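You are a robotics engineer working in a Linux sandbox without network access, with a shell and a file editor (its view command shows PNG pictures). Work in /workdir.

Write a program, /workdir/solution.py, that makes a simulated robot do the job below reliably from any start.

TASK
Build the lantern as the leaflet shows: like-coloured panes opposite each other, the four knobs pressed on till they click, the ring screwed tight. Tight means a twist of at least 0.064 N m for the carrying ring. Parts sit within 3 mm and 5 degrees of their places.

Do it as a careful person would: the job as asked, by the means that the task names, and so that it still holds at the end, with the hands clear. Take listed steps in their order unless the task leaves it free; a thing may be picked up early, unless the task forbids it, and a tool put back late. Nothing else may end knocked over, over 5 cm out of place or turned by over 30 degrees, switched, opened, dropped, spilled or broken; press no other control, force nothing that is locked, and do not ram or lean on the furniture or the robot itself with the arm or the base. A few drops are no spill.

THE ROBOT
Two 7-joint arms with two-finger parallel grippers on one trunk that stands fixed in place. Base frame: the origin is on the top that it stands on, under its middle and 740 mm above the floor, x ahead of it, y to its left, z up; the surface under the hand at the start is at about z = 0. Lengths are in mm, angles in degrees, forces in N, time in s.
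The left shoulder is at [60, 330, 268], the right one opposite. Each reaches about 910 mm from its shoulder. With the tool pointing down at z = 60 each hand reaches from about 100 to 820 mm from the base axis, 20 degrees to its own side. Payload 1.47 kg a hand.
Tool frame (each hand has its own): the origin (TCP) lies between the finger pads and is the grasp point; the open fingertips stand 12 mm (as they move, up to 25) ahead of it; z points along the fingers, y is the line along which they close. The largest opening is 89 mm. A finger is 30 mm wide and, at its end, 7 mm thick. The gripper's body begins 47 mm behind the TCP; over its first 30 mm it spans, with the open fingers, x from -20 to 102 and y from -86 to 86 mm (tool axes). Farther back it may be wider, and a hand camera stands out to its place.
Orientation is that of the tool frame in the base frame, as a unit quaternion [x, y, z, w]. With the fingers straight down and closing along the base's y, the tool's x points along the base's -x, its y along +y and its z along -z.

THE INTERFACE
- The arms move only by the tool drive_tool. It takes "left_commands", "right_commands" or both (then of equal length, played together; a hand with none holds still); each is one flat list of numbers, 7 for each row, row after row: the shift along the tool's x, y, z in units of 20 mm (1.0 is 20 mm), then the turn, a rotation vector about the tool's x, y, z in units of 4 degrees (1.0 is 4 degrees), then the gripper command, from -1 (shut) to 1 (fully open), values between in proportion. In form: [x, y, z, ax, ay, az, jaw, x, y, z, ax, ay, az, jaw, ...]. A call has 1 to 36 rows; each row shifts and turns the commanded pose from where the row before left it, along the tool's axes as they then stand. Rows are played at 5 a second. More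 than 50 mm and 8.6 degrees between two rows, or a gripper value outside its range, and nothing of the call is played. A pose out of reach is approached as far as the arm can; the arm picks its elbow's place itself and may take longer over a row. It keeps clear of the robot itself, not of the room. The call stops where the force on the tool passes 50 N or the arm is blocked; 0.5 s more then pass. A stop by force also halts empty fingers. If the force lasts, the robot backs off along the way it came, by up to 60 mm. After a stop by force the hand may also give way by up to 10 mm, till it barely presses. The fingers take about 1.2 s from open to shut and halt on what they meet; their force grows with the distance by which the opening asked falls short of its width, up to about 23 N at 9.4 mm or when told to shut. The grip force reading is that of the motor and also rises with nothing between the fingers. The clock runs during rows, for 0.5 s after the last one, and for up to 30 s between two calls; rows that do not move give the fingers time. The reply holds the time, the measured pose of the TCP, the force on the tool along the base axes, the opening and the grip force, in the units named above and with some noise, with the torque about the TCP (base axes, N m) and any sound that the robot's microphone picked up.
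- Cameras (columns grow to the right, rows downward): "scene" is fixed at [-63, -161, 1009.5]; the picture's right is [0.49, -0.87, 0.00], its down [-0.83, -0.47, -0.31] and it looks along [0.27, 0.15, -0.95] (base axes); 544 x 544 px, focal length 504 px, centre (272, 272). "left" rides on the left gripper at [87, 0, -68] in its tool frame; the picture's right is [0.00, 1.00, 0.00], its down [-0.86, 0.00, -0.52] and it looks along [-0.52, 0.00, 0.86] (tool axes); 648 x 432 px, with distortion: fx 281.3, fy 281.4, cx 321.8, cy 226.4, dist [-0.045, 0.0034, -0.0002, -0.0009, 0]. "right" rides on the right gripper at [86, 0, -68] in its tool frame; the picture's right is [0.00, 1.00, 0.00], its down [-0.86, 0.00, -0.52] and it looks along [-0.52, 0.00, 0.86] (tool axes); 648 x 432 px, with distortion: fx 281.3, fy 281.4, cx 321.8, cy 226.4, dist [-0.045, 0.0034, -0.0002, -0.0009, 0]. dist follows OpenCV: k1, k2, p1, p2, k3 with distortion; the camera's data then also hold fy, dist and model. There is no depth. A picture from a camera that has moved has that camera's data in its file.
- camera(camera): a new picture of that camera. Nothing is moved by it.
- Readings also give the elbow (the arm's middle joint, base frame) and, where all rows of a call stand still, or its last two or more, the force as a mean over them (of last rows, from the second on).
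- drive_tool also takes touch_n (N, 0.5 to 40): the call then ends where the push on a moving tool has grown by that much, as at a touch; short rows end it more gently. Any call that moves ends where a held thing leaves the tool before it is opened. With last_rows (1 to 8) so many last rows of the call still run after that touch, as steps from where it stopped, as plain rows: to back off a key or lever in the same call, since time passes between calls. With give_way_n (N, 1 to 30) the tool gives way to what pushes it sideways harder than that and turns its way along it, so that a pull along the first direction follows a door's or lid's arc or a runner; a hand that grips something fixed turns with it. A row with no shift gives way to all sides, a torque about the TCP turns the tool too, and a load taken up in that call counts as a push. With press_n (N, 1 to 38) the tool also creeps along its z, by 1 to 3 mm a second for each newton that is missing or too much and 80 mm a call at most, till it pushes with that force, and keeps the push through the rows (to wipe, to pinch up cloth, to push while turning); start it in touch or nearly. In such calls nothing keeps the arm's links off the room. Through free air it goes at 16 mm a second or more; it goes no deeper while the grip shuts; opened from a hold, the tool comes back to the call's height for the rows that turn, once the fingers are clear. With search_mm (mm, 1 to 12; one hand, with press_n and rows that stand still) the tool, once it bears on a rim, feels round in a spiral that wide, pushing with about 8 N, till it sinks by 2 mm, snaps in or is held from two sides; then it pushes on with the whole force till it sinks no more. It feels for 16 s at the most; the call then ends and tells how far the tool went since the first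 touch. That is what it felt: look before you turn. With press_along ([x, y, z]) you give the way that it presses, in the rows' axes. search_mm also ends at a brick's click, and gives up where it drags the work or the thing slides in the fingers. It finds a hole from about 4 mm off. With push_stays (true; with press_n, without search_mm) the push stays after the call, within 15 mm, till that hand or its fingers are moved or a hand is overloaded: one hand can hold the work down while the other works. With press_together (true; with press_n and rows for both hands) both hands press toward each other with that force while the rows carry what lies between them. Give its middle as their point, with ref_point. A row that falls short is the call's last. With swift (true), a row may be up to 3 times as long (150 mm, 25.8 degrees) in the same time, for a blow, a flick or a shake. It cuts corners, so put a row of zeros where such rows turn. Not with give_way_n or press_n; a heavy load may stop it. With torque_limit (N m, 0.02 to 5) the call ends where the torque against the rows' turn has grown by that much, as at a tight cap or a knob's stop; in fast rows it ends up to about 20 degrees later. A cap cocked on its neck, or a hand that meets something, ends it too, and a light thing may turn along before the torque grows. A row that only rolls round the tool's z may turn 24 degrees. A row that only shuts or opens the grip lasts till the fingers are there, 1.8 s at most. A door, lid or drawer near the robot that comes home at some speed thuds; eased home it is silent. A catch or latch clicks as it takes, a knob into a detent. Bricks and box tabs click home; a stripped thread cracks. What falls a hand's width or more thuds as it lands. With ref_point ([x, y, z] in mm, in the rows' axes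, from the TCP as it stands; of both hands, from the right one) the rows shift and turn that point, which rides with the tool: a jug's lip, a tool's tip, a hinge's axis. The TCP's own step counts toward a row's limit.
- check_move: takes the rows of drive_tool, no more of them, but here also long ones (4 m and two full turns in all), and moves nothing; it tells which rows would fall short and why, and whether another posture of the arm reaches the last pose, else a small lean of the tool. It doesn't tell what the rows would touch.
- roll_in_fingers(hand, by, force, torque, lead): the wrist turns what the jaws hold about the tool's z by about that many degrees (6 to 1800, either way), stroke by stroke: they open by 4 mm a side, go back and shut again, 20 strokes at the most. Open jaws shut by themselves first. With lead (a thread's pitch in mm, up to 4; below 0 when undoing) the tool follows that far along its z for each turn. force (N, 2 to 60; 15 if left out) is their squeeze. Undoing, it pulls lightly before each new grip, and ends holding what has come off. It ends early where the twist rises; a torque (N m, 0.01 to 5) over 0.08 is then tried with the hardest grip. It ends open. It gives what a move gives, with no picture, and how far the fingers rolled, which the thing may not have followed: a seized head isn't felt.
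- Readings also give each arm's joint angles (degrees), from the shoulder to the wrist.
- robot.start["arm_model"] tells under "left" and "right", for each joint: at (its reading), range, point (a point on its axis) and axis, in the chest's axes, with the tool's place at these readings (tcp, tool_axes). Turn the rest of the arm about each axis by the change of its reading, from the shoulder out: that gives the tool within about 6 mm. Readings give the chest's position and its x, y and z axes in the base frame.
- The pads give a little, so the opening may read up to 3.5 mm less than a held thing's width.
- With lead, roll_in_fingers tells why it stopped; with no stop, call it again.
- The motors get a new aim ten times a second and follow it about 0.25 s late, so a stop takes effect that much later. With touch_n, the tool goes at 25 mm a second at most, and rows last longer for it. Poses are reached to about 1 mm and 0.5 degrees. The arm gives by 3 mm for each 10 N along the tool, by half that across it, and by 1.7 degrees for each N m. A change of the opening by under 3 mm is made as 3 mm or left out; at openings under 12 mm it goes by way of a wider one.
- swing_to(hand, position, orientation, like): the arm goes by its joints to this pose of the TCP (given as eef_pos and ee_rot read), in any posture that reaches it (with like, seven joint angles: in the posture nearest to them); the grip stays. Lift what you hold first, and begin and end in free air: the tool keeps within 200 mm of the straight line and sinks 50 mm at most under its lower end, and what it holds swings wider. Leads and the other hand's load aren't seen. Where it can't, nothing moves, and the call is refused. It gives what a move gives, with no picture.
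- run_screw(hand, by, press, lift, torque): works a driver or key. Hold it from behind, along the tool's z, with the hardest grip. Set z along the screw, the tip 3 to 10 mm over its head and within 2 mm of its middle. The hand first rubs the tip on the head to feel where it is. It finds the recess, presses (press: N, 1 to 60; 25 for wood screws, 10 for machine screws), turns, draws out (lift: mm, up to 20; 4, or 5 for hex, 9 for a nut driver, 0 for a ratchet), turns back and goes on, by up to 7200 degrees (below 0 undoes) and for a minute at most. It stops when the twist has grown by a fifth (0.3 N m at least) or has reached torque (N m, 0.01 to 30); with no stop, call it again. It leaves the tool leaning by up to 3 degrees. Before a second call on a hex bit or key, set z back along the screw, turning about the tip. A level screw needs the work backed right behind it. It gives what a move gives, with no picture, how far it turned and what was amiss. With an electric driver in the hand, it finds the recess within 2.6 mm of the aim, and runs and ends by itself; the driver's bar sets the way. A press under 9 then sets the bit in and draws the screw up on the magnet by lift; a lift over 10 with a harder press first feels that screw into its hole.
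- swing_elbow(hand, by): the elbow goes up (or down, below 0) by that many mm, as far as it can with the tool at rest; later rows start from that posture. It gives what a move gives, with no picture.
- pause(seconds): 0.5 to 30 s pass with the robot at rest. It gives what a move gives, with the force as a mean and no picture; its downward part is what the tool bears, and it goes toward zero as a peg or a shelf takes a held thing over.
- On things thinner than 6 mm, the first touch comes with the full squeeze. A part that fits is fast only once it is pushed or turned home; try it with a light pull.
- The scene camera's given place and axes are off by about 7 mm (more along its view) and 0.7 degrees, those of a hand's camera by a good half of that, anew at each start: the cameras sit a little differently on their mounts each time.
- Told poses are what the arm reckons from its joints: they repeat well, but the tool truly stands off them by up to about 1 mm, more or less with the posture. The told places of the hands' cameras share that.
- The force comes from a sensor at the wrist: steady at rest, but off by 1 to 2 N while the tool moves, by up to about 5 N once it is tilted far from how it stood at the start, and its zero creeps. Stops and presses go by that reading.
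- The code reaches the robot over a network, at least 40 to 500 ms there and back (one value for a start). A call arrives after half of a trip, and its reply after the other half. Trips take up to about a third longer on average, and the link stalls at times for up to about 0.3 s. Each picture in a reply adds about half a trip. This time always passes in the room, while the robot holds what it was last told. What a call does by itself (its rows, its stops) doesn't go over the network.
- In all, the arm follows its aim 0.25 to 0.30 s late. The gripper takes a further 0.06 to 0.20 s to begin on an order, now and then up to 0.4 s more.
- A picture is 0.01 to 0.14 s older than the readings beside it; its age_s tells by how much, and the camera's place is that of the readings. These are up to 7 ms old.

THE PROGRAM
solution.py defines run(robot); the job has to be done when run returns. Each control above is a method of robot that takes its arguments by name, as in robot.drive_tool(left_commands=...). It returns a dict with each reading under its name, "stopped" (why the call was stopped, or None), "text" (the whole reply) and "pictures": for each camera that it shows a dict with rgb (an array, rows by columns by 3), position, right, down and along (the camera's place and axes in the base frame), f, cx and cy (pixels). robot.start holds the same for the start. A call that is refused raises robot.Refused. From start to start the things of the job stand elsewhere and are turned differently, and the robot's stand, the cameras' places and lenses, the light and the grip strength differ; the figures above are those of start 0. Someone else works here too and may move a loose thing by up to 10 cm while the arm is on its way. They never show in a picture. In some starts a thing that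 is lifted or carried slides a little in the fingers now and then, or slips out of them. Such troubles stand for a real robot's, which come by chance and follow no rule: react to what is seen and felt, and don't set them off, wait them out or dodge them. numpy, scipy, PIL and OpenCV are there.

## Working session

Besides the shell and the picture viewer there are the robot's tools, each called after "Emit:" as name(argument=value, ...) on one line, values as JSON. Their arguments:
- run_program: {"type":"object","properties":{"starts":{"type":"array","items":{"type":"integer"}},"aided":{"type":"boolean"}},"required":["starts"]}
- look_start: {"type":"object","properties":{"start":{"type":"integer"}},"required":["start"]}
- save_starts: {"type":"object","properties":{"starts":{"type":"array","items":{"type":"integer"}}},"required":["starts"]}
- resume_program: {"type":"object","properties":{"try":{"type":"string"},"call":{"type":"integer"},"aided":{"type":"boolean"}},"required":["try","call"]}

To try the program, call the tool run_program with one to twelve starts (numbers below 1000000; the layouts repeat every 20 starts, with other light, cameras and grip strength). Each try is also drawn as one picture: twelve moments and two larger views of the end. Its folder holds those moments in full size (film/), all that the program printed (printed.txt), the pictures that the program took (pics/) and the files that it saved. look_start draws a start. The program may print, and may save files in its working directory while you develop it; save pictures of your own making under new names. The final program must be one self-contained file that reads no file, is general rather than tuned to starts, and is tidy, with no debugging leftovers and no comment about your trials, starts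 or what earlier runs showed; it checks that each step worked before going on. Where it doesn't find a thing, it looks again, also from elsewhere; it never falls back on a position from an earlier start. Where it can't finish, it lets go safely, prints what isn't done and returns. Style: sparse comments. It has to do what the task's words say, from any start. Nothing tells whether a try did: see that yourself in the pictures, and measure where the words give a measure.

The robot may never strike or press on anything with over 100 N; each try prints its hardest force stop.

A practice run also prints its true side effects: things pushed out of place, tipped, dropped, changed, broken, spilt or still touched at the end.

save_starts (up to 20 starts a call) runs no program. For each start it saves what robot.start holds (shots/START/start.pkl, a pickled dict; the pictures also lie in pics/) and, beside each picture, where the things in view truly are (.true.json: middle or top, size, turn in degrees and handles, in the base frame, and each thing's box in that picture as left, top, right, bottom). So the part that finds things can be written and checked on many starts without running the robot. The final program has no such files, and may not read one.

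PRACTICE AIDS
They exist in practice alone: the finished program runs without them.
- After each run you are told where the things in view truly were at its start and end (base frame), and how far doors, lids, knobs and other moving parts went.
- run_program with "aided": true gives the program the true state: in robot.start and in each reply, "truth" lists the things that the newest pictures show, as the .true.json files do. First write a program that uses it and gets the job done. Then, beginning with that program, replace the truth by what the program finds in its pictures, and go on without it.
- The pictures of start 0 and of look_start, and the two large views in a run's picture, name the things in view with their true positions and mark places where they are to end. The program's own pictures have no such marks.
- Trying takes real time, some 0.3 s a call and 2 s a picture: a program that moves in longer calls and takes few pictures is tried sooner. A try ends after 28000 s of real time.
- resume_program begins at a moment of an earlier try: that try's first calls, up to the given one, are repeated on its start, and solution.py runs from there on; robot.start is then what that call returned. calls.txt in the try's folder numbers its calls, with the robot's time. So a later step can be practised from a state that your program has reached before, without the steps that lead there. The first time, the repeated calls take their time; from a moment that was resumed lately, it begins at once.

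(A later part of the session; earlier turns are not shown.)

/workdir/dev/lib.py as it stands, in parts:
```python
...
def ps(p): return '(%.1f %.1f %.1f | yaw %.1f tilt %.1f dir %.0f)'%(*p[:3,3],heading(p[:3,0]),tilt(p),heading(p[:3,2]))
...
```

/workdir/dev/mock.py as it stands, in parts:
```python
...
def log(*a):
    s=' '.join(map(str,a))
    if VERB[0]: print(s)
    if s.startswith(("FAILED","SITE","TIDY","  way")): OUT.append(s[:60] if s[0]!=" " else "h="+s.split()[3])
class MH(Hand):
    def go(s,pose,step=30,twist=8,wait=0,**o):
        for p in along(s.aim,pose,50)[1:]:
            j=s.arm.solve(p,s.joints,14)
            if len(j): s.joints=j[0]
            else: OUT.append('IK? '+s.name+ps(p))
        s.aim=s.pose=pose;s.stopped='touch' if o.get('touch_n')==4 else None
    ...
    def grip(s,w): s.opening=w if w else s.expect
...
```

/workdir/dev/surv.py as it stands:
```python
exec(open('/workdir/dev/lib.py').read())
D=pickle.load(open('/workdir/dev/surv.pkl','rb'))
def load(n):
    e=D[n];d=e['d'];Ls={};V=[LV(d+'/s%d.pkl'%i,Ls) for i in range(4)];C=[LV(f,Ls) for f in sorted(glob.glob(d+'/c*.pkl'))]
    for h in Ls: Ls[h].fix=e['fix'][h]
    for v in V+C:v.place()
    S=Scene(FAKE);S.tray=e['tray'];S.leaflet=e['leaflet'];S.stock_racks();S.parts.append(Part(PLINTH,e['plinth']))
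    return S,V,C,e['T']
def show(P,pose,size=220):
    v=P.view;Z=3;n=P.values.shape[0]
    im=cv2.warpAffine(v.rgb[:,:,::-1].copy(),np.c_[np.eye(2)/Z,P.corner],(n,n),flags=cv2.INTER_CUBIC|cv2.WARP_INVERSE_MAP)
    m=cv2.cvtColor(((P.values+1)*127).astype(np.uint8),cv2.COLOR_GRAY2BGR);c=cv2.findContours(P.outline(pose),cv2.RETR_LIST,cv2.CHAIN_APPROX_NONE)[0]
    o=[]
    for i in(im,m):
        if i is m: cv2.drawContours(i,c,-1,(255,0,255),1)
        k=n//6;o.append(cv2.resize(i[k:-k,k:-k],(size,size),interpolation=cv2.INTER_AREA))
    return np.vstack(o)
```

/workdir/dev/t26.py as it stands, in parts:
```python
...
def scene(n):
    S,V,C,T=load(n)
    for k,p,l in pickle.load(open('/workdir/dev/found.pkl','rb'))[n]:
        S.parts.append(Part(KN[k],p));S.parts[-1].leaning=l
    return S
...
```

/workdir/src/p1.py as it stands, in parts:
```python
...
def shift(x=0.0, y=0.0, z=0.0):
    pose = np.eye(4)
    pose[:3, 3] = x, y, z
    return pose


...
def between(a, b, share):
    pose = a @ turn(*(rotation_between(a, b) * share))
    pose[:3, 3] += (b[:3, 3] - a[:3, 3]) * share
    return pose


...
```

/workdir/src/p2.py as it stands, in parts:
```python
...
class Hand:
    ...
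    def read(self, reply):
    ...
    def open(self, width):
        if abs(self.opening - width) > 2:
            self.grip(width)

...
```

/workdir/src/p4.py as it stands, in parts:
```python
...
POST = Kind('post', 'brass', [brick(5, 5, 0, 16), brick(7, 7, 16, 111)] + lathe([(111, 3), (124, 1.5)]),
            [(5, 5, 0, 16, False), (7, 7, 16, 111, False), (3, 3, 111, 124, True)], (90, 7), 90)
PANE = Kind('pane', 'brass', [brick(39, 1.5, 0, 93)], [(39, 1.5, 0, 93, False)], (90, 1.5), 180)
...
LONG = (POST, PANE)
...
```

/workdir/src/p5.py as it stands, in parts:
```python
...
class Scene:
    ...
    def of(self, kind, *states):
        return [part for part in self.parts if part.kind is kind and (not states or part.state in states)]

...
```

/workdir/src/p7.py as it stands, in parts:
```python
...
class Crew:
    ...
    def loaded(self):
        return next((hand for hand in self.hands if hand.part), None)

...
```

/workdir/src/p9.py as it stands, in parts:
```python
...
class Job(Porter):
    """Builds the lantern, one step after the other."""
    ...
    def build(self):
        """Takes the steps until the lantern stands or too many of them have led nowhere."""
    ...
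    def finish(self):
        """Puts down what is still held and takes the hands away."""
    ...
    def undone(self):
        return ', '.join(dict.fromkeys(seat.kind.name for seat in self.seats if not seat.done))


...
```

```bash
cd /workdir; cat > dev/e_recover.py <<'E'

class Trial(Job):
    def drop(self, hand):
        log('DROP', hand.part.kind.name, ps(hand.pose @ hand.held))
        self.dropped[hand.part.kind] += 1
        hand.part.was_dropped = True
        hand.grip(hand.opening + 7)
        hand.grip(0)

    def wants(self, part):
        return part.kind in LONG and not hasattr(part, 'was_dropped') and self.dropped[part.kind] < 2 and len(self.scene.of(part.kind, 'fitted')) >= self.first[part.kind]

    def pick(self, part, routes, bound_for=None):
        Job.pick(self, part, routes, bound_for)
        hand, u = self.loaded(), self.rng.random()
        if bound_for and self.wants(part) and u < 0.75:
            if u < 0.35:
                hand.go(shift(*self.rng.uniform(-4, 4, 2), self.rng.uniform(-15, 10)) @ hand.aim)
            else:
                hand.go(between(hand.aim, hand.way_out[0], self.rng.uniform(0.3, 1)))
                hand.go(shift(*(self.plinth.pose - hand.aim)[:2, 3] * self.rng.uniform(0.05, 0.3), 0) @ hand.aim)
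            self.drop(hand)

    def lower(self, hand, goal, fit):
        if self.wants(hand.part):
            hand.go(shift(*self.rng.uniform(-25, 25, 2), 15) @ hand.aim)
            self.dropping = True
            self.drop(hand)
        Job.lower(self, hand, goal, fit)

def run(robot):
    job = Trial(robot)
    job.rng = np.random.default_rng(int(abs(robot.start['left_eef_pos'][1]) * 1000))
    job.dropped = {POST: 0, PANE: 0}
    job.first = {POST: job.rng.integers(3), PANE: job.rng.integers(3)}
    job.seats = job.seats[1:9]
    try:
        job.build()
    except Failed as error:
        print(f'Not done: {job.undone()} ({error}).')
    finally:
        job.finish()
E
timeout 500 python3 dev/mock.py 21 25 2>&1 | tail -5 | cut -c1-300; python3 -c "
exec(open('/workdir/dev/surv.py').read());print(sorted(D))"; cat dev/mk.sh dev/lg.sh
```

```text
21 OK 96s swings 36 SITE (292.5 138.5 12.0 | yaw 90.7 tilt 0.0 dir -92) plinth ( h=14.0 Rb1 > Lk10 (170,-100) Lk0 > Lk1 (170,-20) Lk4 > Rk9 (170,-20) Rk1 > Rk13 (170,-20) Rk1 > Rr1 >
25 OK 91s swings 48 SITE (318.0 -15.5 12.0 | yaw 1.3 tilt 0.0 dir -99) plinth (2 h=14.0 Lb18 (190,-0) Lb5 > Rk2 > Lk2 > Lk1 (190,40) Rk3 > Lk9 (190,80) Lk1 > Lr1 >
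[20, 21, 22, 23, 24, 25, 26, 27, 28, 29, 30, 31, 32, 34, 35, 36, 38, 39]
#!/bin/bash
# dev/mk.sh [experiment]  -> solution.py with the dev lines
cd /workdir; cat src/p1.py dev/dbg.py $(ls src/p[2-9].py) $1 > solution.py; python3 -m py_compile solution.py
# dev/lg.sh RUN [all]  : log without the motion lines
if [ -z "$2" ]; then grep -vE '^ +[0-9]+\.[0-9] [lr] \[|^  pic|^ route|ident|redness' runs/$1/log.txt | cut -c1-200; else cut -c1-260 runs/$1/log.txt; fi
```

```bash
cd /workdir; cp -r src src_ctx12; bash dev/mk.sh dev/e_recover.py
```

```text
(no output)
```

Emit:
run_program(starts=[134,135,138,139,120,123,125,137], aided=true)

```text
start 134: the program ran to its end; ended at 913 s after 540 calls; force stops 0; side effects: ln post3 was dropped, not set down; ln pane2 was dropped, not set down; ln post1 was dropped, not set down; ln pane1 was dropped, not set down; picture: runs/024_start134/film.png
truly, at the start (base frame, mm): lantern plinth middle [168.0, 66.0, 34.0], turned 113.0 degrees; copper oil burner middle [384.0, 81.0, 28.0], turned -122.0 degrees; grooved post middle [351.0, 316.0, 78.0], turned -90.0 degrees; red jali pane middle [321.0, -167.0, 63.0], turned 0.0 degrees; grooved post middle [351.0, 266.0, 78.0], turned -90.0 degrees; green jali pane middle [321.0, -267.0, 63.0], turned 0.0 degrees; grooved post middle [351.0, 216.0, 78.0], turned -90.0 degrees; red jali pane middle [321.0, -217.0, 63.0], turned 0.0 degrees; grooved post middle [351.0, 166.0, 78.0], turned -90.0 degrees; green jali pane middle [321.0, -317.0, 63.0], turned 0.0 degrees; domed lantern roof middle [231.0, 246.0, 53.0], turned -90.0 degrees; acorn knob middle [212.0, -337.0, 20.0], turned 146.0 degrees; acorn knob middle [395.0, -285.0, 20.0], turned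 98.0 degrees; acorn knob middle [143.0, -240.0, 8.0], turned -166.0 degrees; acorn knob middle [270.0, -117.0, 20.0], turned 160.0 degrees; carrying ring middle [360.0, -10.0, 18.0], turned 30.0 degrees
truly, at the end (base frame, mm): lantern plinth middle [262.0, 35.0, 34.0], turned 90.0 degrees; copper oil burner middle [384.0, 81.0, 28.0], turned -122.0 degrees; grooved post middle [219.0, 78.0, 96.0], turned -89.0 degrees; red jali pane middle [219.0, 34.0, 97.0], turned 90.0 degrees; grooved post middle [305.0, 78.0, 96.0], turned -90.0 degrees; green jali pane middle [274.0, 153.0, 14.0], turned -8.0 degrees; grooved post middle [305.0, -8.0, 96.0], turned -90.0 degrees; red jali pane middle [304.0, 35.0, 97.0], turned 90.0 degrees; grooved post middle [219.0, -8.0, 96.0], turned -90.0 degrees; green jali pane middle [261.0, -8.0, 97.0], turned 0.0 degrees; domed lantern roof middle [231.0, 246.0, 53.0], turned -90.0 degrees; acorn knob middle [212.0, -337.0, 20.0], turned 147.0 degrees; acorn knob middle [395.0, -285.0, 20.0], turned 98.0 degrees; acorn knob middle [143.0, -240.0, 8.0], turned -166.0 degrees; acorn knob middle [260.0, -112.0, 20.0], turned 152.0 degrees; carrying ring middle [360.0, -10.0, 18.0], turned 30.0 degrees

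start 135: the program ran to its end; ended at 766 s after 448 calls; force stops 0; side effects: none; picture: runs/024_start135/film.png
truly, at the start (base frame, mm): lantern plinth middle [241.0, -4.0, 34.0], turned -90.0 degrees; copper oil burner middle [434.0, -80.0, 18.0], turned 111.0 degrees; grooved post middle [351.0, 316.0, 78.0], turned -90.0 degrees; red jali pane middle [321.0, -167.0, 63.0], turned 0.0 degrees; grooved post middle [351.0, 266.0, 78.0], turned -90.0 degrees; green jali pane middle [321.0, -267.0, 63.0], turned 0.0 degrees; grooved post middle [351.0, 216.0, 78.0], turned -90.0 degrees; red jali pane middle [321.0, -217.0, 63.0], turned 0.0 degrees; grooved post middle [351.0, 166.0, 78.0], turned -90.0 degrees; green jali pane middle [321.0, -317.0, 63.0], turned 0.0 degrees; domed lantern roof middle [231.0, 246.0, 53.0], turned -90.0 degrees; acorn knob middle [168.0, -154.0, 20.0], turned -147.0 degrees; acorn knob middle [223.0, 101.0, 20.0], turned -145.0 degrees; acorn knob middle [173.0, -352.0, 20.0], turned -60.0 degrees; acorn knob middle [202.0, -264.0, 20.0], turned 88.0 degrees; carrying ring middle [410.0, -148.0, 13.0], turned 139.0 degrees
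truly, at the end (base frame, mm): lantern plinth middle [282.0, -24.0, 34.0], turned -90.0 degrees; copper oil burner middle [434.0, -80.0, 18.0], turned 111.0 degrees; grooved post middle [239.0, 19.0, 96.0], turned 180.0 degrees; red jali pane middle [162.0, -19.0, 14.0], turned 90.0 degrees; grooved post middle [239.0, -67.0, 96.0], turned -90.0 degrees; green jali pane middle [282.0, 18.0, 97.0], turned 0.0 degrees; grooved post middle [325.0, -67.0, 96.0], turned -90.0 degrees; red jali pane middle [325.0, -24.0, 97.0], turned 90.0 degrees; grooved post middle [325.0, 19.0, 96.0], turned -180.0 degrees; green jali pane middle [282.0, -67.0, 97.0], turned 0.0 degrees; domed lantern roof middle [231.0, 246.0, 53.0], turned -90.0 degrees; acorn knob middle [168.0, -154.0, 20.0], turned -147.0 degrees; acorn knob middle [223.0, 101.0, 20.0], turned -145.0 degrees; acorn knob middle [173.0, -352.0, 20.0], turned -60.0 degrees; acorn knob middle [202.0, -264.0, 20.0], turned 88.0 degrees; carrying ring middle [410.0, -148.0, 13.0], turned 139.0 degrees

start 138: the program ran to its end; ended at 333 s after 194 calls; force stops 0; side effects: none; picture: runs/024_start138/film.png
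truly, at the start (base frame, mm): lantern plinth middle [306.0, 141.0, 34.0], turned -97.0 degrees; copper oil burner middle [479.0, -171.0, 19.0], turned -81.0 degrees; grooved post middle [401.0, 366.0, 78.0], turned -90.0 degrees; red jali pane middle [371.0, -117.0, 63.0], turned 0.0 degrees; grooved post middle [401.0, 316.0, 78.0], turned -90.0 degrees; green jali pane middle [371.0, -217.0, 63.0], turned 0.0 degrees; grooved post middle [401.0, 266.0, 78.0], turned -90.0 degrees; red jali pane middle [371.0, -167.0, 63.0], turned 0.0 degrees; grooved post middle [401.0, 216.0, 78.0], turned -90.0 degrees; green jali pane middle [371.0, -267.0, 63.0], turned 0.0 degrees; domed lantern roof middle [281.0, 296.0, 53.0], turned -90.0 degrees; acorn knob middle [183.0, -107.0, 8.0], turned -137.0 degrees; acorn knob middle [272.0, -16.0, 20.0], turned -24.0 degrees; acorn knob middle [183.0, -74.0, 8.0], turned 162.0 degrees; acorn knob middle [230.0, -144.0, 20.0], turned -33.0 degrees; carrying ring middle [455.0, 221.0, 14.0], turned 41.0 degrees
truly, at the end (base frame, mm): lantern plinth middle [301.0, 117.0, 34.0], turned -90.0 degrees; copper oil burner middle [479.0, -171.0, 19.0], turned -81.0 degrees; grooved post middle [330.0, 368.0, 27.0], turned -1.0 degrees; red jali pane middle [371.0, -117.0, 63.0], turned 0.0 degrees; grooved post middle [401.0, 316.0, 78.0], turned -90.0 degrees; green jali pane middle [371.0, -217.0, 63.0], turned 0.0 degrees; grooved post middle [199.0, 249.0, 7.0], turned -163.0 degrees; red jali pane middle [371.0, -167.0, 63.0], turned 0.0 degrees; grooved post middle [344.0, 160.0, 96.0], turned -90.0 degrees; green jali pane middle [371.0, -267.0, 63.0], turned 0.0 degrees; domed lantern roof middle [281.0, 296.0, 53.0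], turned -90.0 degrees; acorn knob middle [183.0, -107.0, 8.0], turned -137.0 degrees; acorn knob middle [272.0, -16.0, 20.0], turned -24.0 degrees; acorn knob middle [183.0, -74.0, 8.0], turned 162.0 degrees; acorn knob middle [230.0, -144.0, 20.0], turned -33.0 degrees; carrying ring middle [455.0, 221.0, 14.0], turned 41.0 degrees
Not done: post, pane (no post can be taken).

start 139: the program ran to its end; ended at 905 s after 488 calls; force stops 0; side effects: ln post2 was dropped, not set down; ln pane2 was dropped, not set down; ln pane0 was dropped, not set down; picture: runs/024_start139/film.png
truly, at the start (base frame, mm): lantern plinth middle [218.0, 174.0, 34.0], turned 7.0 degrees; copper oil burner middle [478.0, 171.0, 18.0], turned 42.0 degrees; grooved post middle [401.0, 416.0, 78.0], turned -90.0 degrees; red jali pane middle [371.0, -67.0, 63.0], turned 0.0 degrees; grooved post middle [401.0, 366.0, 78.0], turned -90.0 degrees; green jali pane middle [371.0, -167.0, 63.0], turned 0.0 degrees; grooved post middle [401.0, 316.0, 78.0], turned -90.0 degrees; red jali pane middle [371.0, -117.0, 63.0], turned 0.0 degrees; grooved post middle [401.0, 266.0, 78.0], turned -90.0 degrees; green jali pane middle [371.0, -217.0, 63.0], turned 0.0 degrees; domed lantern roof middle [281.0, 346.0, 53.0], turned -90.0 degrees; acorn knob middle [212.0, -244.0, 20.0], turned 137.0 degrees; acorn knob middle [438.0, -254.0, 20.0], turned -96.0 degrees; acorn knob middle [166.0, 24.0, 8.0], turned 9.0 degrees; acorn knob middle [308.0, 65.0, 20.0], turned -104.0 degrees; carrying ring middle [462.0, -99.0, 13.0], turned 55.0 degrees
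truly, at the end (base frame, mm): lantern plinth middle [302.0, 157.0, 34.0], turned 0.0 degrees; copper oil burner middle [478.0, 171.0, 18.0], turned 42.0 degrees; grooved post middle [344.0, 199.0, 96.0], turned -90.0 degrees; red jali pane middle [246.0, 156.0, 97.0], turned 90.0 degrees; grooved post middle [258.0, 199.0, 96.0], turned -90.0 degrees; green jali pane middle [301.0, 113.0, 97.0], turned 0.0 degrees; grooved post middle [259.0, 113.0, 96.0], turned 90.0 degrees; red jali pane middle [344.0, 156.0, 97.0], turned 90.0 degrees; grooved post middle [345.0, 114.0, 96.0], turned -89.0 degrees; green jali pane middle [301.0, 199.0, 97.0], turned 0.0 degrees; domed lantern roof middle [281.0, 346.0, 53.0], turned -90.0 degrees; acorn knob middle [438.0, -254.0, 20.0], turned -96.0 degrees; acorn knob middle [166.0, 24.0, 8.0], turned 9.0 degrees; acorn knob middle [308.0, 65.0, 20.0], turned -104.0 degrees; carrying ring middle [462.0, -99.0, 13.0], turned 55.0 degrees

start 120: the program ran to its end; ended at 963 s after 613 calls; force stops 0; side effects: none; picture: runs/024_start120/film.png
truly, at the start (base frame, mm): lantern plinth middle [205.0, 35.0, 34.0], turned -179.0 degrees; copper oil burner middle [431.0, 267.0, 19.0], turned -70.0 degrees; grooved post middle [351.0, 416.0, 78.0], turned -90.0 degrees; red jali pane middle [321.0, -67.0, 63.0], turned 0.0 degrees; grooved post middle [351.0, 366.0, 78.0], turned -90.0 degrees; green jali pane middle [321.0, -167.0, 63.0], turned 0.0 degrees; grooved post middle [351.0, 316.0, 78.0], turned -90.0 degrees; red jali pane middle [321.0, -117.0, 63.0], turned 0.0 degrees; grooved post middle [351.0, 266.0, 78.0], turned -90.0 degrees; green jali pane middle [321.0, -217.0,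 63.0], turned 0.0 degrees; domed lantern roof middle [231.0, 346.0, 53.0], turned -90.0 degrees; acorn knob middle [411.0, -235.0, 10.0], turned -8.0 degrees; acorn knob middle [143.0, -276.0, 8.0], turned -167.0 degrees; acorn knob middle [238.0, -132.0, 20.0], turned -138.0 degrees; acorn knob middle [345.0, -284.0, 8.0], turned 120.0 degrees; carrying ring middle [327.0, 167.0, 18.0], turned -89.0 degrees
truly, at the end (base frame, mm): lantern plinth middle [291.0, 56.0, 34.0], turned 180.0 degrees; copper oil burner middle [432.0, 274.0, 19.0], turned -77.0 degrees; grooved post middle [334.0, 12.0, 96.0], turned 180.0 degrees; red jali pane middle [248.0, 56.0, 97.0], turned 90.0 degrees; grooved post middle [248.0, 99.0, 96.0], turned -1.0 degrees; green jali pane middle [291.0, 98.0, 97.0], turned 0.0 degrees; grooved post middle [248.0, 13.0, 96.0], turned 180.0 degrees; red jali pane middle [334.0, 55.0, 97.0], turned 90.0 degrees; grooved post middle [334.0, 98.0, 96.0], turned -90.0 degrees; green jali pane middle [291.0, 13.0, 97.0], turned 180.0 degrees; domed lantern roof middle [231.0, 346.0, 53.0], turned -90.0 degrees; acorn knob middle [412.0, -235.0, 10.0], turned -13.0 degrees; acorn knob middle [238.0, -132.0, 20.0], turned -138.0 degrees; acorn knob middle [345.0, -285.0, 8.0], turned -131.0 degrees; carrying ring middle [327.0, 167.0, 18.0], turned -89.0 degrees

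start 123: the program ran to its end; ended at 1107 s after 545 calls; force stops 0; side effects: none; picture: runs/024_start123/film.png
truly, at the start (base frame, mm): lantern plinth middle [194.0, -71.0, 31.0], turned -177.0 degrees; copper oil burner middle [341.0, 179.0, 28.0], turned 150.0 degrees; grooved post middle [401.0, 416.0, 78.0], turned -90.0 degrees; red jali pane middle [371.0, -72.0, 62.0], turned 0.0 degrees; grooved post middle [401.0, 366.0, 78.0], turned -90.0 degrees; green jali pane middle [372.0, -172.0, 62.0], turned 0.0 degrees; grooved post middle [401.0, 316.0, 78.0], turned -90.0 degrees; red jali pane middle [371.0, -122.0, 62.0], turned 0.0 degrees; grooved post middle [401.0, 266.0, 78.0], turned -90.0 degrees; green jali pane middle [372.0, -222.0, 62.0], turned 0.0 degrees; domed lantern roof middle [281.0, 346.0, 53.0], turned -90.0 degrees; acorn knob middle [305.0, -236.0, 20.0], turned -100.0 degrees; acorn knob middle [195.0, 147.0, 8.0], turned 88.0 degrees; acorn knob middle [406.0, -250.0, 20.0], turned -94.0 degrees; acorn knob middle [188.0, 116.0, 8.0], turned 122.0 degrees; carrying ring middle [434.0, 115.0, 18.0], turned 74.0 degrees
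truly, at the end (base frame, mm): lantern plinth middle [332.0, 56.0, 34.0], turned -180.0 degrees; copper oil burner middle [341.0, 178.0, 28.0], turned 149.0 degrees; grooved post middle [375.0, 100.0, 96.0], turned -90.0 degrees; red jali pane middle [289.0, 56.0, 97.0], turned 90.0 degrees; grooved post middle [289.0, 13.0, 96.0], turned 90.0 degrees; green jali pane middle [331.0, 13.0, 97.0], turned 0.0 degrees; grooved post middle [289.0, 99.0, 96.0], turned -91.0 degrees; red jali pane middle [374.0, 57.0, 97.0], turned -90.0 degrees; grooved post middle [375.0, 13.0, 96.0], turned -90.0 degrees; green jali pane middle [332.0, 99.0, 97.0], turned 1.0 degrees; domed lantern roof middle [281.0, 346.0, 53.0], turned -90.0 degrees; acorn knob middle [306.0, -236.0, 20.0], turned -100.0 degrees; acorn knob middle [195.0, 147.0, 8.0], turned 88.0 degrees; acorn knob middle [407.0, -248.0, 20.0], turned 37.0 degrees; acorn knob middle [188.0, 116.0, 8.0], turned 122.0 degrees; carrying ring middle [434.0, 115.0, 18.0], turned 75.0 degrees

start 125: the program ran to its end; ended at 588 s after 381 calls; force stops 0; side effects: none; picture: runs/024_start125/film.png
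truly, at the start (base frame, mm): lantern plinth middle [238.0, -8.0, 34.0], turned -89.0 degrees; copper oil burner middle [421.0, 190.0, 19.0], turned -82.0 degrees; grooved post middle [340.0, 315.0, 78.0], turned -89.0 degrees; red jali pane middle [323.0, -169.0, 63.0], turned 1.0 degrees; grooved post middle [341.0, 265.0, 78.0], turned -89.0 degrees; green jali pane middle [325.0, -269.0, 63.0], turned 1.0 degrees; grooved post middle [343.0, 215.0, 78.0], turned -89.0 degrees; red jali pane middle [324.0, -219.0, 63.0], turned 1.0 degrees; grooved post middle [344.0, 165.0, 78.0], turned -89.0 degrees; green jali pane middle [327.0, -319.0, 63.0], turned 1.0 degrees; domed lantern roof middle [222.0, 242.0, 53.0], turned -89.0 degrees; acorn knob middle [184.0, -99.0, 20.0], turned 117.0 degrees; acorn knob middle [218.0, 96.0, 20.0], turned -102.0 degrees; acorn knob middle [249.0, -141.0, 20.0], turned 119.0 degrees; acorn knob middle [267.0, -355.0, 20.0], turned -136.0 degrees; carrying ring middle [282.0, 118.0, 18.0], turned 133.0 degrees
truly, at the end (base frame, mm): lantern plinth middle [318.0, -16.0, 34.0], turned -89.0 degrees; copper oil burner middle [421.0, 190.0, 19.0], turned -82.0 degrees; grooved post middle [272.0, 26.0, 96.0], turned -89.0 degrees; red jali pane middle [272.0, -17.0, 97.0], turned -89.0 degrees; grooved post middle [274.0, -61.0, 96.0], turned -89.0 degrees; green jali pane middle [293.0, 94.0, 26.0], turned 8.0 degrees; grooved post middle [361.0, 28.0, 96.0], turned -89.0 degrees; red jali pane middle [363.0, -15.0, 97.0], turned 92.0 degrees; grooved post middle [364.0, -59.0, 96.0], turned -89.0 degrees; green jali pane middle [315.0, -51.0, 157.0], turned -3.0 degrees; domed lantern roof middle [222.0, 242.0, 53.0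], turned -89.0 degrees; acorn knob middle [184.0, -98.0, 20.0], turned 117.0 degrees; acorn knob middle [218.0, 96.0, 20.0], turned -102.0 degrees; acorn knob middle [249.0, -141.0, 20.0], turned 119.0 degrees; acorn knob middle [267.0, -355.0, 20.0], turned -136.0 degrees; carrying ring middle [282.0, 118.0, 18.0], turned 133.0 degrees

start 137: the program ran to its end; ended at 954 s after 543 calls; force stops 0; side effects: none; picture: runs/024_start137/film.png
truly, at the start (base frame, mm): lantern plinth middle [182.0, 49.0, 34.0], turned 57.0 degrees; copper oil burner middle [338.0, 117.0, 28.0], turned 153.0 degrees; grooved post middle [352.0, 325.0, 78.0], turned -89.0 degrees; red jali pane middle [327.0, -159.0, 63.0], turned 1.0 degrees; grooved post middle [353.0, 275.0, 78.0], turned -89.0 degrees; green jali pane middle [328.0, -259.0, 63.0], turned 1.0 degrees; grooved post middle [353.0, 225.0, 78.0], turned -89.0 degrees; red jali pane middle [327.0, -209.0, 63.0], turned 1.0 degrees; grooved post middle [354.0, 175.0, 78.0], turned -89.0 degrees; green jali pane middle [328.0, -309.0, 63.0], turned 1.0 degrees; domed lantern roof middle [233.0, 254.0, 53.0], turned -89.0 degrees; acorn knob middle [176.0, -153.0, 20.0], turned -103.0 degrees; acorn knob middle [276.0, -339.0, 20.0], turned 175.0 degrees; acorn knob middle [191.0, -68.0, 20.0], turned -120.0 degrees; acorn knob middle [392.0, -337.0, 20.0], turned -167.0 degrees; carrying ring middle [406.0, 194.0, 15.0], turned -104.0 degrees
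truly, at the end (base frame, mm): lantern plinth middle [295.0, -38.0, 34.0], turned 89.0 degrees; copper oil burner middle [338.0, 116.0, 28.0], turned 153.0 degrees; grooved post middle [251.0, -82.0, 96.0], turned 179.0 degrees; red jali pane middle [295.0, 7.0, 97.0], turned 0.0 degrees; grooved post middle [338.0, -83.0, 96.0], turned -1.0 degrees; green jali pane middle [262.0, -36.0, 161.0], turned 90.0 degrees; grooved post middle [252.0, 8.0, 96.0], turned -1.0 degrees; red jali pane middle [295.0, -83.0, 97.0], turned -1.0 degrees; grooved post middle [338.0, 6.0, 96.0], turned -91.0 degrees; green jali pane middle [338.0, -39.0, 97.0], turned -90.0 degrees; domed lantern roof middle [233.0, 253.0, 53.0], turned -89.0 degrees; acorn knob middle [176.0, -153.0, 20.0], turned -102.0 degrees; acorn knob middle [276.0, -339.0, 20.0], turned 175.0 degrees; acorn knob middle [191.0, -68.0, 20.0], turned -120.0 degrees; acorn knob middle [392.0, -338.0, 20.0], turned -167.0 degrees; carrying ring middle [406.0, 193.0, 15.0], turned -104.0 degrees
```

```bash
cd /workdir; cat > dev/lq.sh <<'E'
# dev/lq.sh RUN : the steps only
grep -E '^STEP|^FAILED|^DROP|found|verify|leant|pressed' runs/$1/log.txt | sed -E 's/^STEP //; s/ \| yaw [-0-9.]+//; s/ dir [-0-9]+//; s/^FAILED the /!! /; s/^ +verify \[.*\] tilt [0-9.]+ matched/v/; s/ matched / /; s/^ +//' | cut -c1-90 | tr '\n' ';' | sed -E 's/fetch (post|pane) @[0-9]+;mount (post|pane) @[0-9]+;v ([0-9.]+);/[\1 \3]/g'; echo
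E
for n in 134 135 138 139; do echo "== $n"; bash dev/lq.sh 024_start$n; done
```

```text
== 134
survey @0;plan @100;tidy plinth @100;set_plinth @100;!! plinth slipped;search plinth @148;set_plinth @166;[post 0.53]fetch post @241;DROP post (331.0 211.0 163.9 tilt 0.3);!! post slipped;search post @269;found post (314.2 243.1 28.7 tilt 89.1) 0.60;found post (316.2 241.1 29.8 tilt 89.4) 0.53;fetch post @296;hand_over left post @330;separate right @364;mount post @368;!! post does not go into its seat;mount post @368;!! post does not go into its seat;mount post @368;v 0.72;fetch post @368;DROP post (335.5 142.8 161.9 tilt 0.2);!! post slipped;search post @368;found post (327.7 140.5 18.1 tilt 89.3) 0.71;found post (327.9 140.4 18.3 tilt 89.6) 0.61;fetch post @368;hand_over right post @368;separate left @539;mount post @539;refused [ 65. -20.   0. 126.  -0.  74. -25.] it found no way there; nothing moved;refused [ -17.  -38.  -19.  120.  -11.   97. -153.] it found no way there; nothing moved;refused [-17. -38. -19. 120. -11.  97.  -9.] it found no way there; nothing moved;refused [-17. -38. -19. 120. -11.  97. -25.] it found no way there; nothing moved;refused [-17. -38. -19. 120. -11.  97.   0.] it found no way there; nothing moved;refused [  65.  -20.   -0.  126.    0.   74. -115.] it found no way there; nothing moved;refused [ -17.  -38.  -19.  120.  -11.   97. -153.] it found no way there; nothing moved;refused [-17. -38. -19. 120. -11.  97.  -9.] it found no way there; nothing moved;refused [ -17.  -38.  -19.  120.  -11.   97. -115.] it found no way there; nothing moved;refused [-17. -38. -19. 120. -11.  97.   0.] it found no way there; nothing moved;refused [ 65. -20.   0. 125.  -0.  75.  65.] it found no way there; nothing moved;refused [ -17.  -38.  -19.  120.  -11.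   97. -153.] it found no way there; nothing moved;refused [-17. -38. -19. 120. -11.  97.  -9.] it found no way there; nothing moved;refused [-17. -38. -19. 120. -11.  97.  65.] it found no way there; nothing moved;refused [-17. -38. -19. 120. -11.  97.   0.] it found no way there; nothing moved;refused [ 57. -20.   7. 126.   3.  75. 153.] it found no way there; nothing moved;refused [ -17.  -38.  -19.  120.  -11.   97. -153.] it found no way there; nothing moved;refused [-17. -38. -19. 120. -11.  97.  -9.] it found no way there; nothing moved;refused [-17. -38. -19. 120. -11.  97. 153.] it found no way there; nothing moved;refused [-17. -38. -19. 120. -11.  97.   0.] it found no way there; nothing moved;FAILED no hand can get there;mount post @552;refused [ 156.  -62.  -56.  121.  -48.  100. -160.] it found no way there; nothing moved;refused [ -17.  -38.  -19.  120.  -11.   97. -153.] it found no way there; nothing moved;refused [-17. -38. -19. 120. -11.  97.  -9.] it found no way there; nothing moved;refused [ -17.  -38.  -19.  120.  -11.   97. -160.] it found no way there; nothing moved;refused [-17. -38. -19. 120. -11.  97.   0.] it found no way there; nothing moved;FAILED no hand can get there;mount post @552;FAILED no hand can get there;mount post @552;refused [ 65. -20.   0. 126.  -0.  74. -25.] it found no way there; nothing moved;refused [ -17.  -38.  -19.  120.  -11.   97. -153.] it found no way there; nothing moved;refused [-17. -38. -19. 120. -11.  97.  -9.] it found no way there; nothing moved;refused [-17. -38. -19. 120. -11.  97. -25.] it found no way there; nothing moved;refused [-17. -38. -19. 120. -11.  97.   0.] it found no way there; nothing moved;refused [  65.  -20.   -0.  126.    0.   74. -115.] it found no way there; nothing moved;refused [ -17.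  -38.  -19.  120.  -11.   97. -153.] it found no way there; nothing moved;refused [-17. -38. -19. 120. -11.  97.  -9.] it found no way there; nothing moved;refused [ -17.  -38.  -19.  120.  -11.   97. -115.] it found no way there; nothing moved;refused [-17. -38. -19. 120. -11.  97.   0.] it found no way there; nothing moved;refused [ 65. -20.   0. 125.  -0.  75.  65.] it found no way there; nothing moved;refused [ -17.  -38.  -19.  120.  -11.   97. -153.] it found no way there; nothing moved;refused [-17. -38. -19. 120. -11.  97.  -9.] it found no way there; nothing moved;refused [-17. -38. -19. 120. -11.  97.  65.] it found no way there; nothing moved;refused [-17. -38. -19. 120. -11.  97.   0.] it found no way there; nothing moved;refused [ 57. -20.   7. 126.   3.  75. 153.] it found no way there; nothing moved;refused [ -17.  -38.  -19.  120.  -11.   97. -153.] it found no way there; nothing moved;refused [-17. -38. -19. 120. -11.  97.  -9.] it found no way there; nothing moved;refused [-17. -38. -19. 120. -11.  97. 153.] it found no way there; nothing moved;refused [-17. -38. -19. 120. -11.  97.   0.] it found no way there; nothing moved;FAILED no hand can get there;mount post @552;v 0.54;fetch post @591;mount post @616;pressed, short by 2.3;v 0.88;tidy pane @637;[pane 0.64]fetch pane @686;DROP pane (316.1 -197.2 182.1 tilt 0.4);!! pane slipped;search pane @711;found pane (325.3 -99.1 14.4 tilt 68.9) 0.66;found pane (325.2 -99.2 14.5 tilt 69.0) 0.65;fetch pane @741;hand_over left pane @764;separate right @797;mount pane @803;v 0.85;fetch pane @803;mount pane @803;DROP pane (283.9 80.0 192.4 tilt 0.3);v 0.59;[pane 0.95]
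== 135
survey @0;plan @90;tidy plinth @90;set_plinth @90;[post 0.80]fetch post @183;mount post @200;DROP post (308.9 9.8 97.4 tilt 0.4);v 0.22;v 0.13;v 0.22;!! post is not in its seat;search post @224;found post (340.1 9.6 30.4 tilt 100.2) 0.70;found post (340.0 9.8 30.5 tilt 100.2) 0.67;fetch post @253;hand_over left post @280;separate right @313;mount post @319;pressed, short by 12.2;v 0.60;fetch post @319;DROP post (353.8 264.5 71.3 tilt 0.0);put_back right @319;search post @319;found post (351.0 266.4 16.2 tilt 0.1) 0.47;found post (350.9 266.5 16.2 tilt 0.2) 0.50;[post 0.82][post 0.71]tidy pane @508;fetch pane @508;mount pane @529;DROP pane (216.8 -18.7 193.7 tilt 0.1);v 0.56;fetch pane @547;DROP pane (319.0 -205.2 125.3 tilt 0.1);!! pane slipped;search pane @571;found pane (318.8 -266.5 33.8 tilt 89.8) 0.82;found pane (318.6 -173.4 33.8 tilt 89.9) 0.78;fetch pane @601;hand_over left pane @621;separate right @654;mount pane @662;v 0.77;[pane 0.90][pane 0.82]
== 138
survey @0;plan @81;tidy plinth @81;set_plinth @81;[post 0.81]fetch post @165;mount post @182;DROP post (236.4 181.9 97.2 tilt 0.1);v 0.23;v 0.00;v 0.12;!! post is not in its seat;search post @204;found post (204.1 186.8 7.1 tilt 89.8) 0.66;found post (203.8 186.9 6.7 tilt 89.4) 0.72;fetch post @227;DROP post (380.4 315.7 160.6 tilt 0.1);!! post slipped;search post @266;found post (329.5 308.0 39.6 tilt 101.5) 0.80;found post (401.5 316.3 16.1 tilt 0.2) 0.59;fetch post @298;FAILED no post can be taken;fetch post @298;FAILED no post can be taken;fetch post @298;FAILED no post can be taken;fetch post @298;FAILED no post can be taken;fetch post @298;FAILED no post can be taken;fetch post @298;FAILED no post can be taken;fetch post @298;FAILED no post can be taken;fetch post @298;FAILED no post can be taken;fetch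 post @298;FAILED no post can be taken;fetch post @298;FAILED no post can be taken;fetch post @298;FAILED no post can be taken;
== 139
survey @0;plan @114;tidy plinth @114;set_plinth @114;!! plinth slipped;search plinth @153;set_plinth @153;[post 0.44]fetch post @153;DROP post (403.8 413.0 73.4 tilt 0.0);put_back left @296;search post @306;found post (401.4 416.0 16.0 tilt 0.1) 0.51;found post (401.2 416.1 16.1 tilt 0.1) 0.52;[post 0.58]fetch post @402;DROP post (390.9 300.3 186.4 tilt 0.0);!! post slipped;search post @428;found post (349.6 324.0 34.0 tilt 95.0) 0.63;found post (350.4 323.3 34.5 tilt 95.4) 0.55;fetch post @457;hand_over left post @486;separate right @520;mount post @524;!! post does not go into its seat;mount post @524;v 0.60;[post 0.53]tidy pane @623;fetch pane @623;mount pane @646;DROP pane (246.1 156.5 193.2 tilt 0.0);v 0.46;fetch pane @666;DROP pane (362.7 -84.4 170.5 tilt 0.5);!! pane slipped;search pane @693;found pane (358.6 -70.8 34.8 tilt 90.1) 0.65;found pane (358.6 -70.9 34.4 tilt 90.0) 0.69;fetch pane @724;hand_over left pane @745;separate right @776;mount pane @784;v 0.62;[pane 0.67][pane 0.82]
```

```bash
cd /workdir; sed -i "s/|found|/|^  found|/" dev/lq.sh; for n in 120 123 125 137; do echo "== $n"; bash dev/lq.sh 024_start$n | sed -E 's/^.*set_plinth @[0-9]+;//; s/ @[0-9]+//g'; done
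```

```text
== 120
[post 0.60][post 0.48]fetch post;DROP post (348.7 319.4 83.7 tilt 0.1);!! post slipped;search post;found post (378.5 295.2 18.6 tilt 88.4) 0.60;found post (377.8 294.8 19.2 tilt 89.2) 0.52;fetch post;hand_over left post;separate right;hand_over right post;separate left;mount post;v 0.54;fetch post;DROP post (343.0 323.2 121.0 tilt 0.1);!! post slipped;search post;found post (335.7 317.6 30.0 tilt 88.9) 0.55;found post (336.0 315.5 29.8 tilt 88.1) 0.54;fetch post;hand_over left post;separate right;mount post;FAILED no hand can get there;mount post;FAILED no hand can get there;mount post;FAILED no hand can get there;mount post;FAILED no hand can get there;mount post;FAILED no hand can get there;mount post;v 0.73;tidy pane;[pane 0.69][pane 0.82]fetch pane;DROP pane (317.2 -168.0 77.9 tilt 0.2);!! pane slipped;search pane;found pane (505.9 -170.1 1.8 tilt 89.9) 0.81;found pane (506.0 -170.1 1.8 tilt 90.0) 0.82;fetch pane;hand_over right pane;separate left;mount pane;pressed, short by 5.4;v 0.72;fetch pane;DROP pane (316.7 -189.1 172.3 tilt 0.5);!! pane slipped;search pane;found pane (308.2 -335.3 6.7 tilt 79.6) 0.67;found pane (308.2 -335.3 6.4 tilt 79.8) 0.68;fetch pane;hand_over left pane;separate right;mount pane;v 0.95;
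== 123
[post 0.80]fetch post;mount post;DROP post (375.8 88.0 97.1 tilt 0.1);v 0.15;v 0.24;v 0.22;!! post is not in its seat;search post;found post (374.7 87.9 50.7 tilt 0.2) 0.63;found post (374.9 87.9 50.7 tilt 0.1) 0.62;fetch post;hand_over left post;separate right;mount post;v 0.71;fetch post;DROP post (385.3 291.5 132.5 tilt 0.3);!! post slipped;search post;found post (367.3 301.0 19.7 tilt 88.7) 0.69;found post (367.8 300.7 19.5 tilt 88.9) 0.63;fetch post;hand_over left post;separate right;mount post;v 0.57;[post 0.56]tidy pane;[pane 0.62]fetch pane;DROP pane (360.9 -65.5 132.1 tilt 0.4);!! pane slipped;search pane;found pane (362.5 -71.1 33.3 tilt 57.5) 0.74;found pane (362.6 -71.1 33.2 tilt 57.6) 0.74;fetch pane;hand_over left pane;separate right;mount pane;v 0.82;fetch pane;DROP pane (374.5 -215.1 77.9 tilt 0.3);!! pane slipped;search pane;found pane (403.2 -229.7 37.6 tilt 111.4) 0.75;found pane (403.3 -229.9 37.9 tilt 111.5) 0.76;fetch pane;hand_over right pane;separate left;mount pane;v 0.85;[pane 0.90]
== 125
fetch post;DROP post (339.0 133.6 170.8 tilt 0.0);!! post slipped;search post;found post (341.0 134.2 11.7 tilt 0.0) 0.66;found post (340.9 134.1 11.7 tilt 0.1) 0.59;[post 0.65]fetch post;DROP post (347.2 211.3 69.9 tilt 0.2);put_back right;search post;found post (342.9 215.0 15.6 tilt 0.1) 0.61;found post (342.9 215.0 15.4 tilt 0.1) 0.60;[post 0.54][post 0.63][post 0.60]tidy pane;[pane 0.90][pane 0.79]fetch pane;mount pane;DROP pane (293.9 41.8 192.5 tilt 0.3);v 0.49;fetch pane;mount pane;DROP pane (336.3 -52.3 192.8 tilt 0.3);v 0.41;
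== 137
[post 0.60]fetch post;DROP post (339.5 163.6 126.6 tilt 0.0);!! post slipped;search post;found post (327.4 165.8 18.3 tilt 87.7) 0.69;found post (328.0 164.3 18.7 tilt 88.8) 0.72;fetch post;hand_over left post;separate right;mount post;v 0.53;fetch post;DROP post (351.9 276.8 88.2 tilt 0.0);!! post slipped;search post;found post (349.9 276.3 38.0 tilt 87.3) 0.68;found post (350.0 276.4 37.7 tilt 87.4) 0.68;fetch post;hand_over right post;separate left;mount post;v 0.88;[post 0.92]tidy pane;[pane 0.87]fetch pane;DROP pane (327.8 -160.5 59.3 tilt 0.5);!! pane slipped;search pane;found pane (325.4 -159.4 111.7 tilt 178.2) 0.57;found pane (325.4 -160.4 17.9 tilt 0.8) 0.57;[pane 0.90]fetch pane;DROP pane (324.4 -260.3 60.6 tilt 0.6);mount pane;!! pane does not go into its seat;mount pane;pressed, short by 88.8;pressed, short by 20.2;!! pane does not go into its seat;mount pane;pressed, short by 63.7;!! pane does not go into its seat;mount pane;pressed, short by 34.3;!! pane does not go into its seat;mount pane;pressed, short by 7.3;!! pane does not go into its seat;mount pane;pressed, short by 7.1;!! pane does not go into its seat;mount pane;pressed, short by 4.7;v 0.37;fetch pane;mount pane;pressed, short by 9.3;!! pane does not go into its seat;mount pane;v 0.90;
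```

```bash
cd /workdir; awk '/STEP separate left/{c++} c==1' runs/024_start134/log.txt | head -16 | cut -c1-200; echo ...; awk '/STEP separate left/{c++} c==1' runs/024_start134/log.txt | grep -v "refused\|no flight\|^ route" | sed -n 8,16p | cut -c1-220; echo; awk '/STEP separate right/{c++} c==2' runs/024_start120/log.txt | head -9 | cut -c1-200;  awk '/STEP separate right/{c++} c==2' runs/024_start120/log.txt | grep -v "refused\|no flight\|^ route" | sed -n 10,20p | cut -c1-220
```

```text
STEP separate left @539
  545.1 r [ 468.  -103.2  270.8] e [ 0.3 -0.5 -0.5] F [ 2.8 -1.6 -2.4] Tz 0.25 op 30.4 
  550.2 r [ 249.6 -540.   400.1] e [-0.4  0.   0.1] F [ 0.5 -0.5 -0.4] Tz 0.01 op 30.4 {'swing': [-17.0, -38.0, -19.0, 120.0, -11.0, 97.0, -153.0]}
STEP mount post @539
 route left cost 1.2 (218.6 -9.5 134.2 | yaw -89.8 tilt 179.8 dir -14) [ 65. -20.   0. 126.  -0.  74. -25.]
  552.1 l [383.3  76.7 342.7] e [-0.2  0.6 -0.7] F [-1.8  1.3 -1.1] Tz 0.12 op 14.0 
   refused [ 65. -20.   0. 126.  -0.  74. -25.] it found no way there; nothing moved
   refused [ -17.  -38.  -19.  120.  -11.   97. -153.] it found no way there; nothing moved
   refused [-17. -38. -19. 120. -11.  97.  -9.] it found no way there; nothing moved
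   refused [-17. -38. -19. 120. -11.  97. -25.] it found no way there; nothing moved
   refused [-17. -38. -19. 120. -11.  97.   0.] it found no way there; nothing moved
   no flight [   2.5  -17.2    3.   134.8 -112.9  -50.9   -9.2] [ 65.  -20.3   0.  125.7  -0.1  74.5 -24.7]
 route left cost 1.2 (218.7 -9.0 134.2 | yaw -179.8 tilt 179.8 dir -104) [  65.  -20.   -0.  126.    0.   74. -115.]
   refused [  65.  -20.   -0.  126.    0.   74. -115.] it found no way there; nothing moved
   refused [ -17.  -38.  -19.  120.  -11.   97. -153.] it found no way there; nothing moved
   refused [-17. -38. -19. 120. -11.  97.  -9.] it found no way there; nothing moved
...
FAILED no hand can get there
STEP mount post @552
FAILED no hand can get there
STEP mount post @552
FAILED no hand can get there
STEP mount post @552
  575.1 l [218.9  -9.1 298.1] e [ 0.2 -0.1 -0.1] F [-0.4  1.1 -1.6] Tz -0.01 op 14.0 {'swing': [109.0, 14.0, -54.0, 95.0, -168.0, -77.0, 54.0]}
  577.3 l [219.   -9.  182.4] e [0.3 0.  0.2] F [-0.6  0.8 -1.4] Tz -0.02 op 14.0 
  pic 054_over_post

STEP separate right @558
  558.5 l [436.1  72.2 291.7] e [-0.   0.1 -0.2] F [-1.1 -2.1 -0.5] Tz 0.08 op 30.3 
  563.5 l [249.9 540.2 400.5] e [-0.1  0.2  0.5] F [ 0.2 -0.2  0. ] Tz 0.0 op 30.3 {'swing': [-17.0, -38.0, -19.0, 120.0, -12.0, 97.0, -153.0]}
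STEP mount post @564
 route right cost 1.0 (250.0 98.6 134.1 | yaw 179.7 tilt 179.6 dir -29) [  66.   -2.    0.  108.   -0.   74. -113.]
  565.5 r [369.4 -67.9 340.5] e [ 0.4 -0.4  0.5] F [-2.9 -3.7 -2.2] Tz 0.0 op 14.1 
   refused [  66.   -2.    0.  108.   -0.   74. -113.] it found no way there; nothing moved
   refused [ -17.  -38.  -19.  120.  -11.   97. -153.] it found no way there; nothing moved
   refused [-17. -38. -19. 120. -11.  97.  -7.] it found no way there; nothing moved
FAILED no hand can get there
STEP mount post @564
FAILED no hand can get there
STEP mount post @564
FAILED no hand can get there
STEP mount post @564
  591.1 r [249.8  98.6 297.6] e [-0.2 -0.  -0.5] F [-0.1 -0.1 -1.9] Tz 0.0 op 14.1 {'swing': [86.0, 35.0, -38.0, 63.0, -160.0, -88.0, 53.0]}
  593.1 r [250.2  98.6 181.4] e [ 0.2 -0.  -0.7] F [-0.1 -0.1 -1.8] Tz -0.01 op 14.1 
  pic 057_over_post
  load post [ 0.3 -0.  -2.7] [ 0.  -0.4 -0. ] q 0.50
  held post at [249.   98.2 146.1] tilt 0 dir 19 TRUE d [ 0.   0.2 -0.9] tilt 1 yaw 0.0
```

```bash
cd /workdir; awk '/STEP hand_over/{c++} c==1' runs/024_start134/log.txt | grep -v "refused\|no flight\|^ route\|^  pic" | grep "load post\|held post\|probe\|STEP\|lantern\|FAILED" | head -32 | cut -c1-120;  awk '/STEP hand_over/{c++} c==1' runs/024_start139/log.txt | grep "load post\|held post\|probe\|STEP\|lantern\|FAILED" | head -22 | cut -c1-120; echo; cat runs/024*/log.txt | grep -B8 "^  probe 0.0 0.0" | grep -c "lantern"; for n in runs/024*; do awk '/STEP mount post/{if(p)printf "%d ",k; p=1;k=0} /STEP tidy pane/{printf "%d\n",k; exit} /^  probe/{k++}' $n/log.txt; done
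```

```text
STEP hand_over left post @330
  load post [-0.2  0.   0.1] [ 0.2  1.2 -0. ] q 0.71
  held post at [287.2 208.2  93.7] tilt 88 dir -133 TRUE d [0.2 0.2 1.7] tilt 90 yaw -43.0
  load post [-0.1  0.1  0.8] [-0.   0.5  0. ] q 0.64
  held post at [420.1  -1.1 230.3] tilt 52 dir -96 TRUE d [ 0.1 -0.1  1.3] tilt 54 yaw 0.0
STEP separate right @364
STEP mount post @368
  load post [ 4.7 -0.1 -9.1] [-0.  -3.3 -0. ] q 0.33
  held post at [304.4  78.8 153.7] tilt 4 dir -85 TRUE d [-0.6  0.8  8.7] tilt 1 yaw 89.0
  lantern [-0.1 -0.5 -0.3] 0.3 matched 0.89 1
  probe 0.0 0.0 short by 24.7 [0.  0.2 0.1]
FAILED the post does not go into its seat
STEP mount post @368
  load post [-2.3  0.1  4. ] [0.  1.8 0. ] q 0.28
  held post at [304.1  77.  144.4] tilt 0 dir 103 TRUE d [ 2.1 -0.   8.4] tilt 4 yaw 0.0
  lantern [-0.2  0.1 -0.3] -0.1 matched 0.86 1
  probe 0.0 0.0 short by 24.4 [ 0.1 -0.3  1.7]
FAILED the post does not go into its seat
STEP mount post @368
  load post [-5.6  0.1  8.8] [0.  4.4 0. ] q 0.35
  held post at [304.8  77.7 135.5] tilt 4 dir -90 TRUE d [ 0.8 -1.3 -0.5] tilt 5 yaw -90.0
  lantern [ 0.2 -0.2 -0.6] 0.1 matched 0.82 1
  probe 0.0 0.0 short by -0.1 [ 0.4 -0.1  1.5]
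STEP fetch post @368
FAILED the post slipped
STEP search post @368
STEP fetch post @368
STEP hand_over left post @486
  load post [-0.2  0.2  0.7] [0.3 1.5 0. ] q 0.71
  held post at [337.2 293.3  89.6] tilt 94 dir -120 TRUE d [-0.8 -0.7  1.6] tilt 96 yaw -90.0
  load post [ 0.3  0.  -0.1] [-0.   0.3 -0. ] q 0.67
  held post at [419.9   0.1 231.1] tilt 52 dir -96 TRUE d [-0.1  1.1  2.1] tilt 54 yaw 103.0
STEP separate right @520
STEP mount post @524
  load post [ 0.1 -0.  -3.4] [-0.  -0.2  0. ] q 0.28
  held post at [258.  113.7 143.4] tilt 0 dir -98 TRUE d [-1.   0.7  2.4] tilt 2 yaw -180.0
  lantern [-0.2  0.  -0.2] -0.0 matched 0.56 1
  probe 0.0 0.0 short by 17.8 [0.  1.  0.5]
  probe -1.8 0.0 short by 17.7 [0.3 0.6 0.6]
  probe 1.8 0.0 short by 17.6 [-0.1  0.4  0.4]
  probe 0.0 1.8 short by 17.4 [0.  0.2 0.3]
  probe 0.0 -1.8 short by 17.5 [0.2 0.2 0. ]
FAILED the post does not go into its seat
STEP mount post @524
  load post [-5.4  0.   0.2] [ 0.   4.7 -0. ] q 0.35
  held post at [258.3 113.  143.6] tilt 5 dir 0 TRUE d [ 1.3 -0.   1.6] tilt 4 yaw 90.0
  lantern [-0.2 -0.1 -0.4] 0.1 matched 0.71 1
  probe 0.0 0.0 short by 1.4 [-0.1 -0.1  1.5]
STEP fetch post @524

62
1 1 1 0 0 0 0 0 1
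1 0 1 1 1
1 1 1 1
1 1 1 1 0 0 0 0 1 1
1 0 2 1 1
1 1 1 1
1 1 1 5 1 1
```

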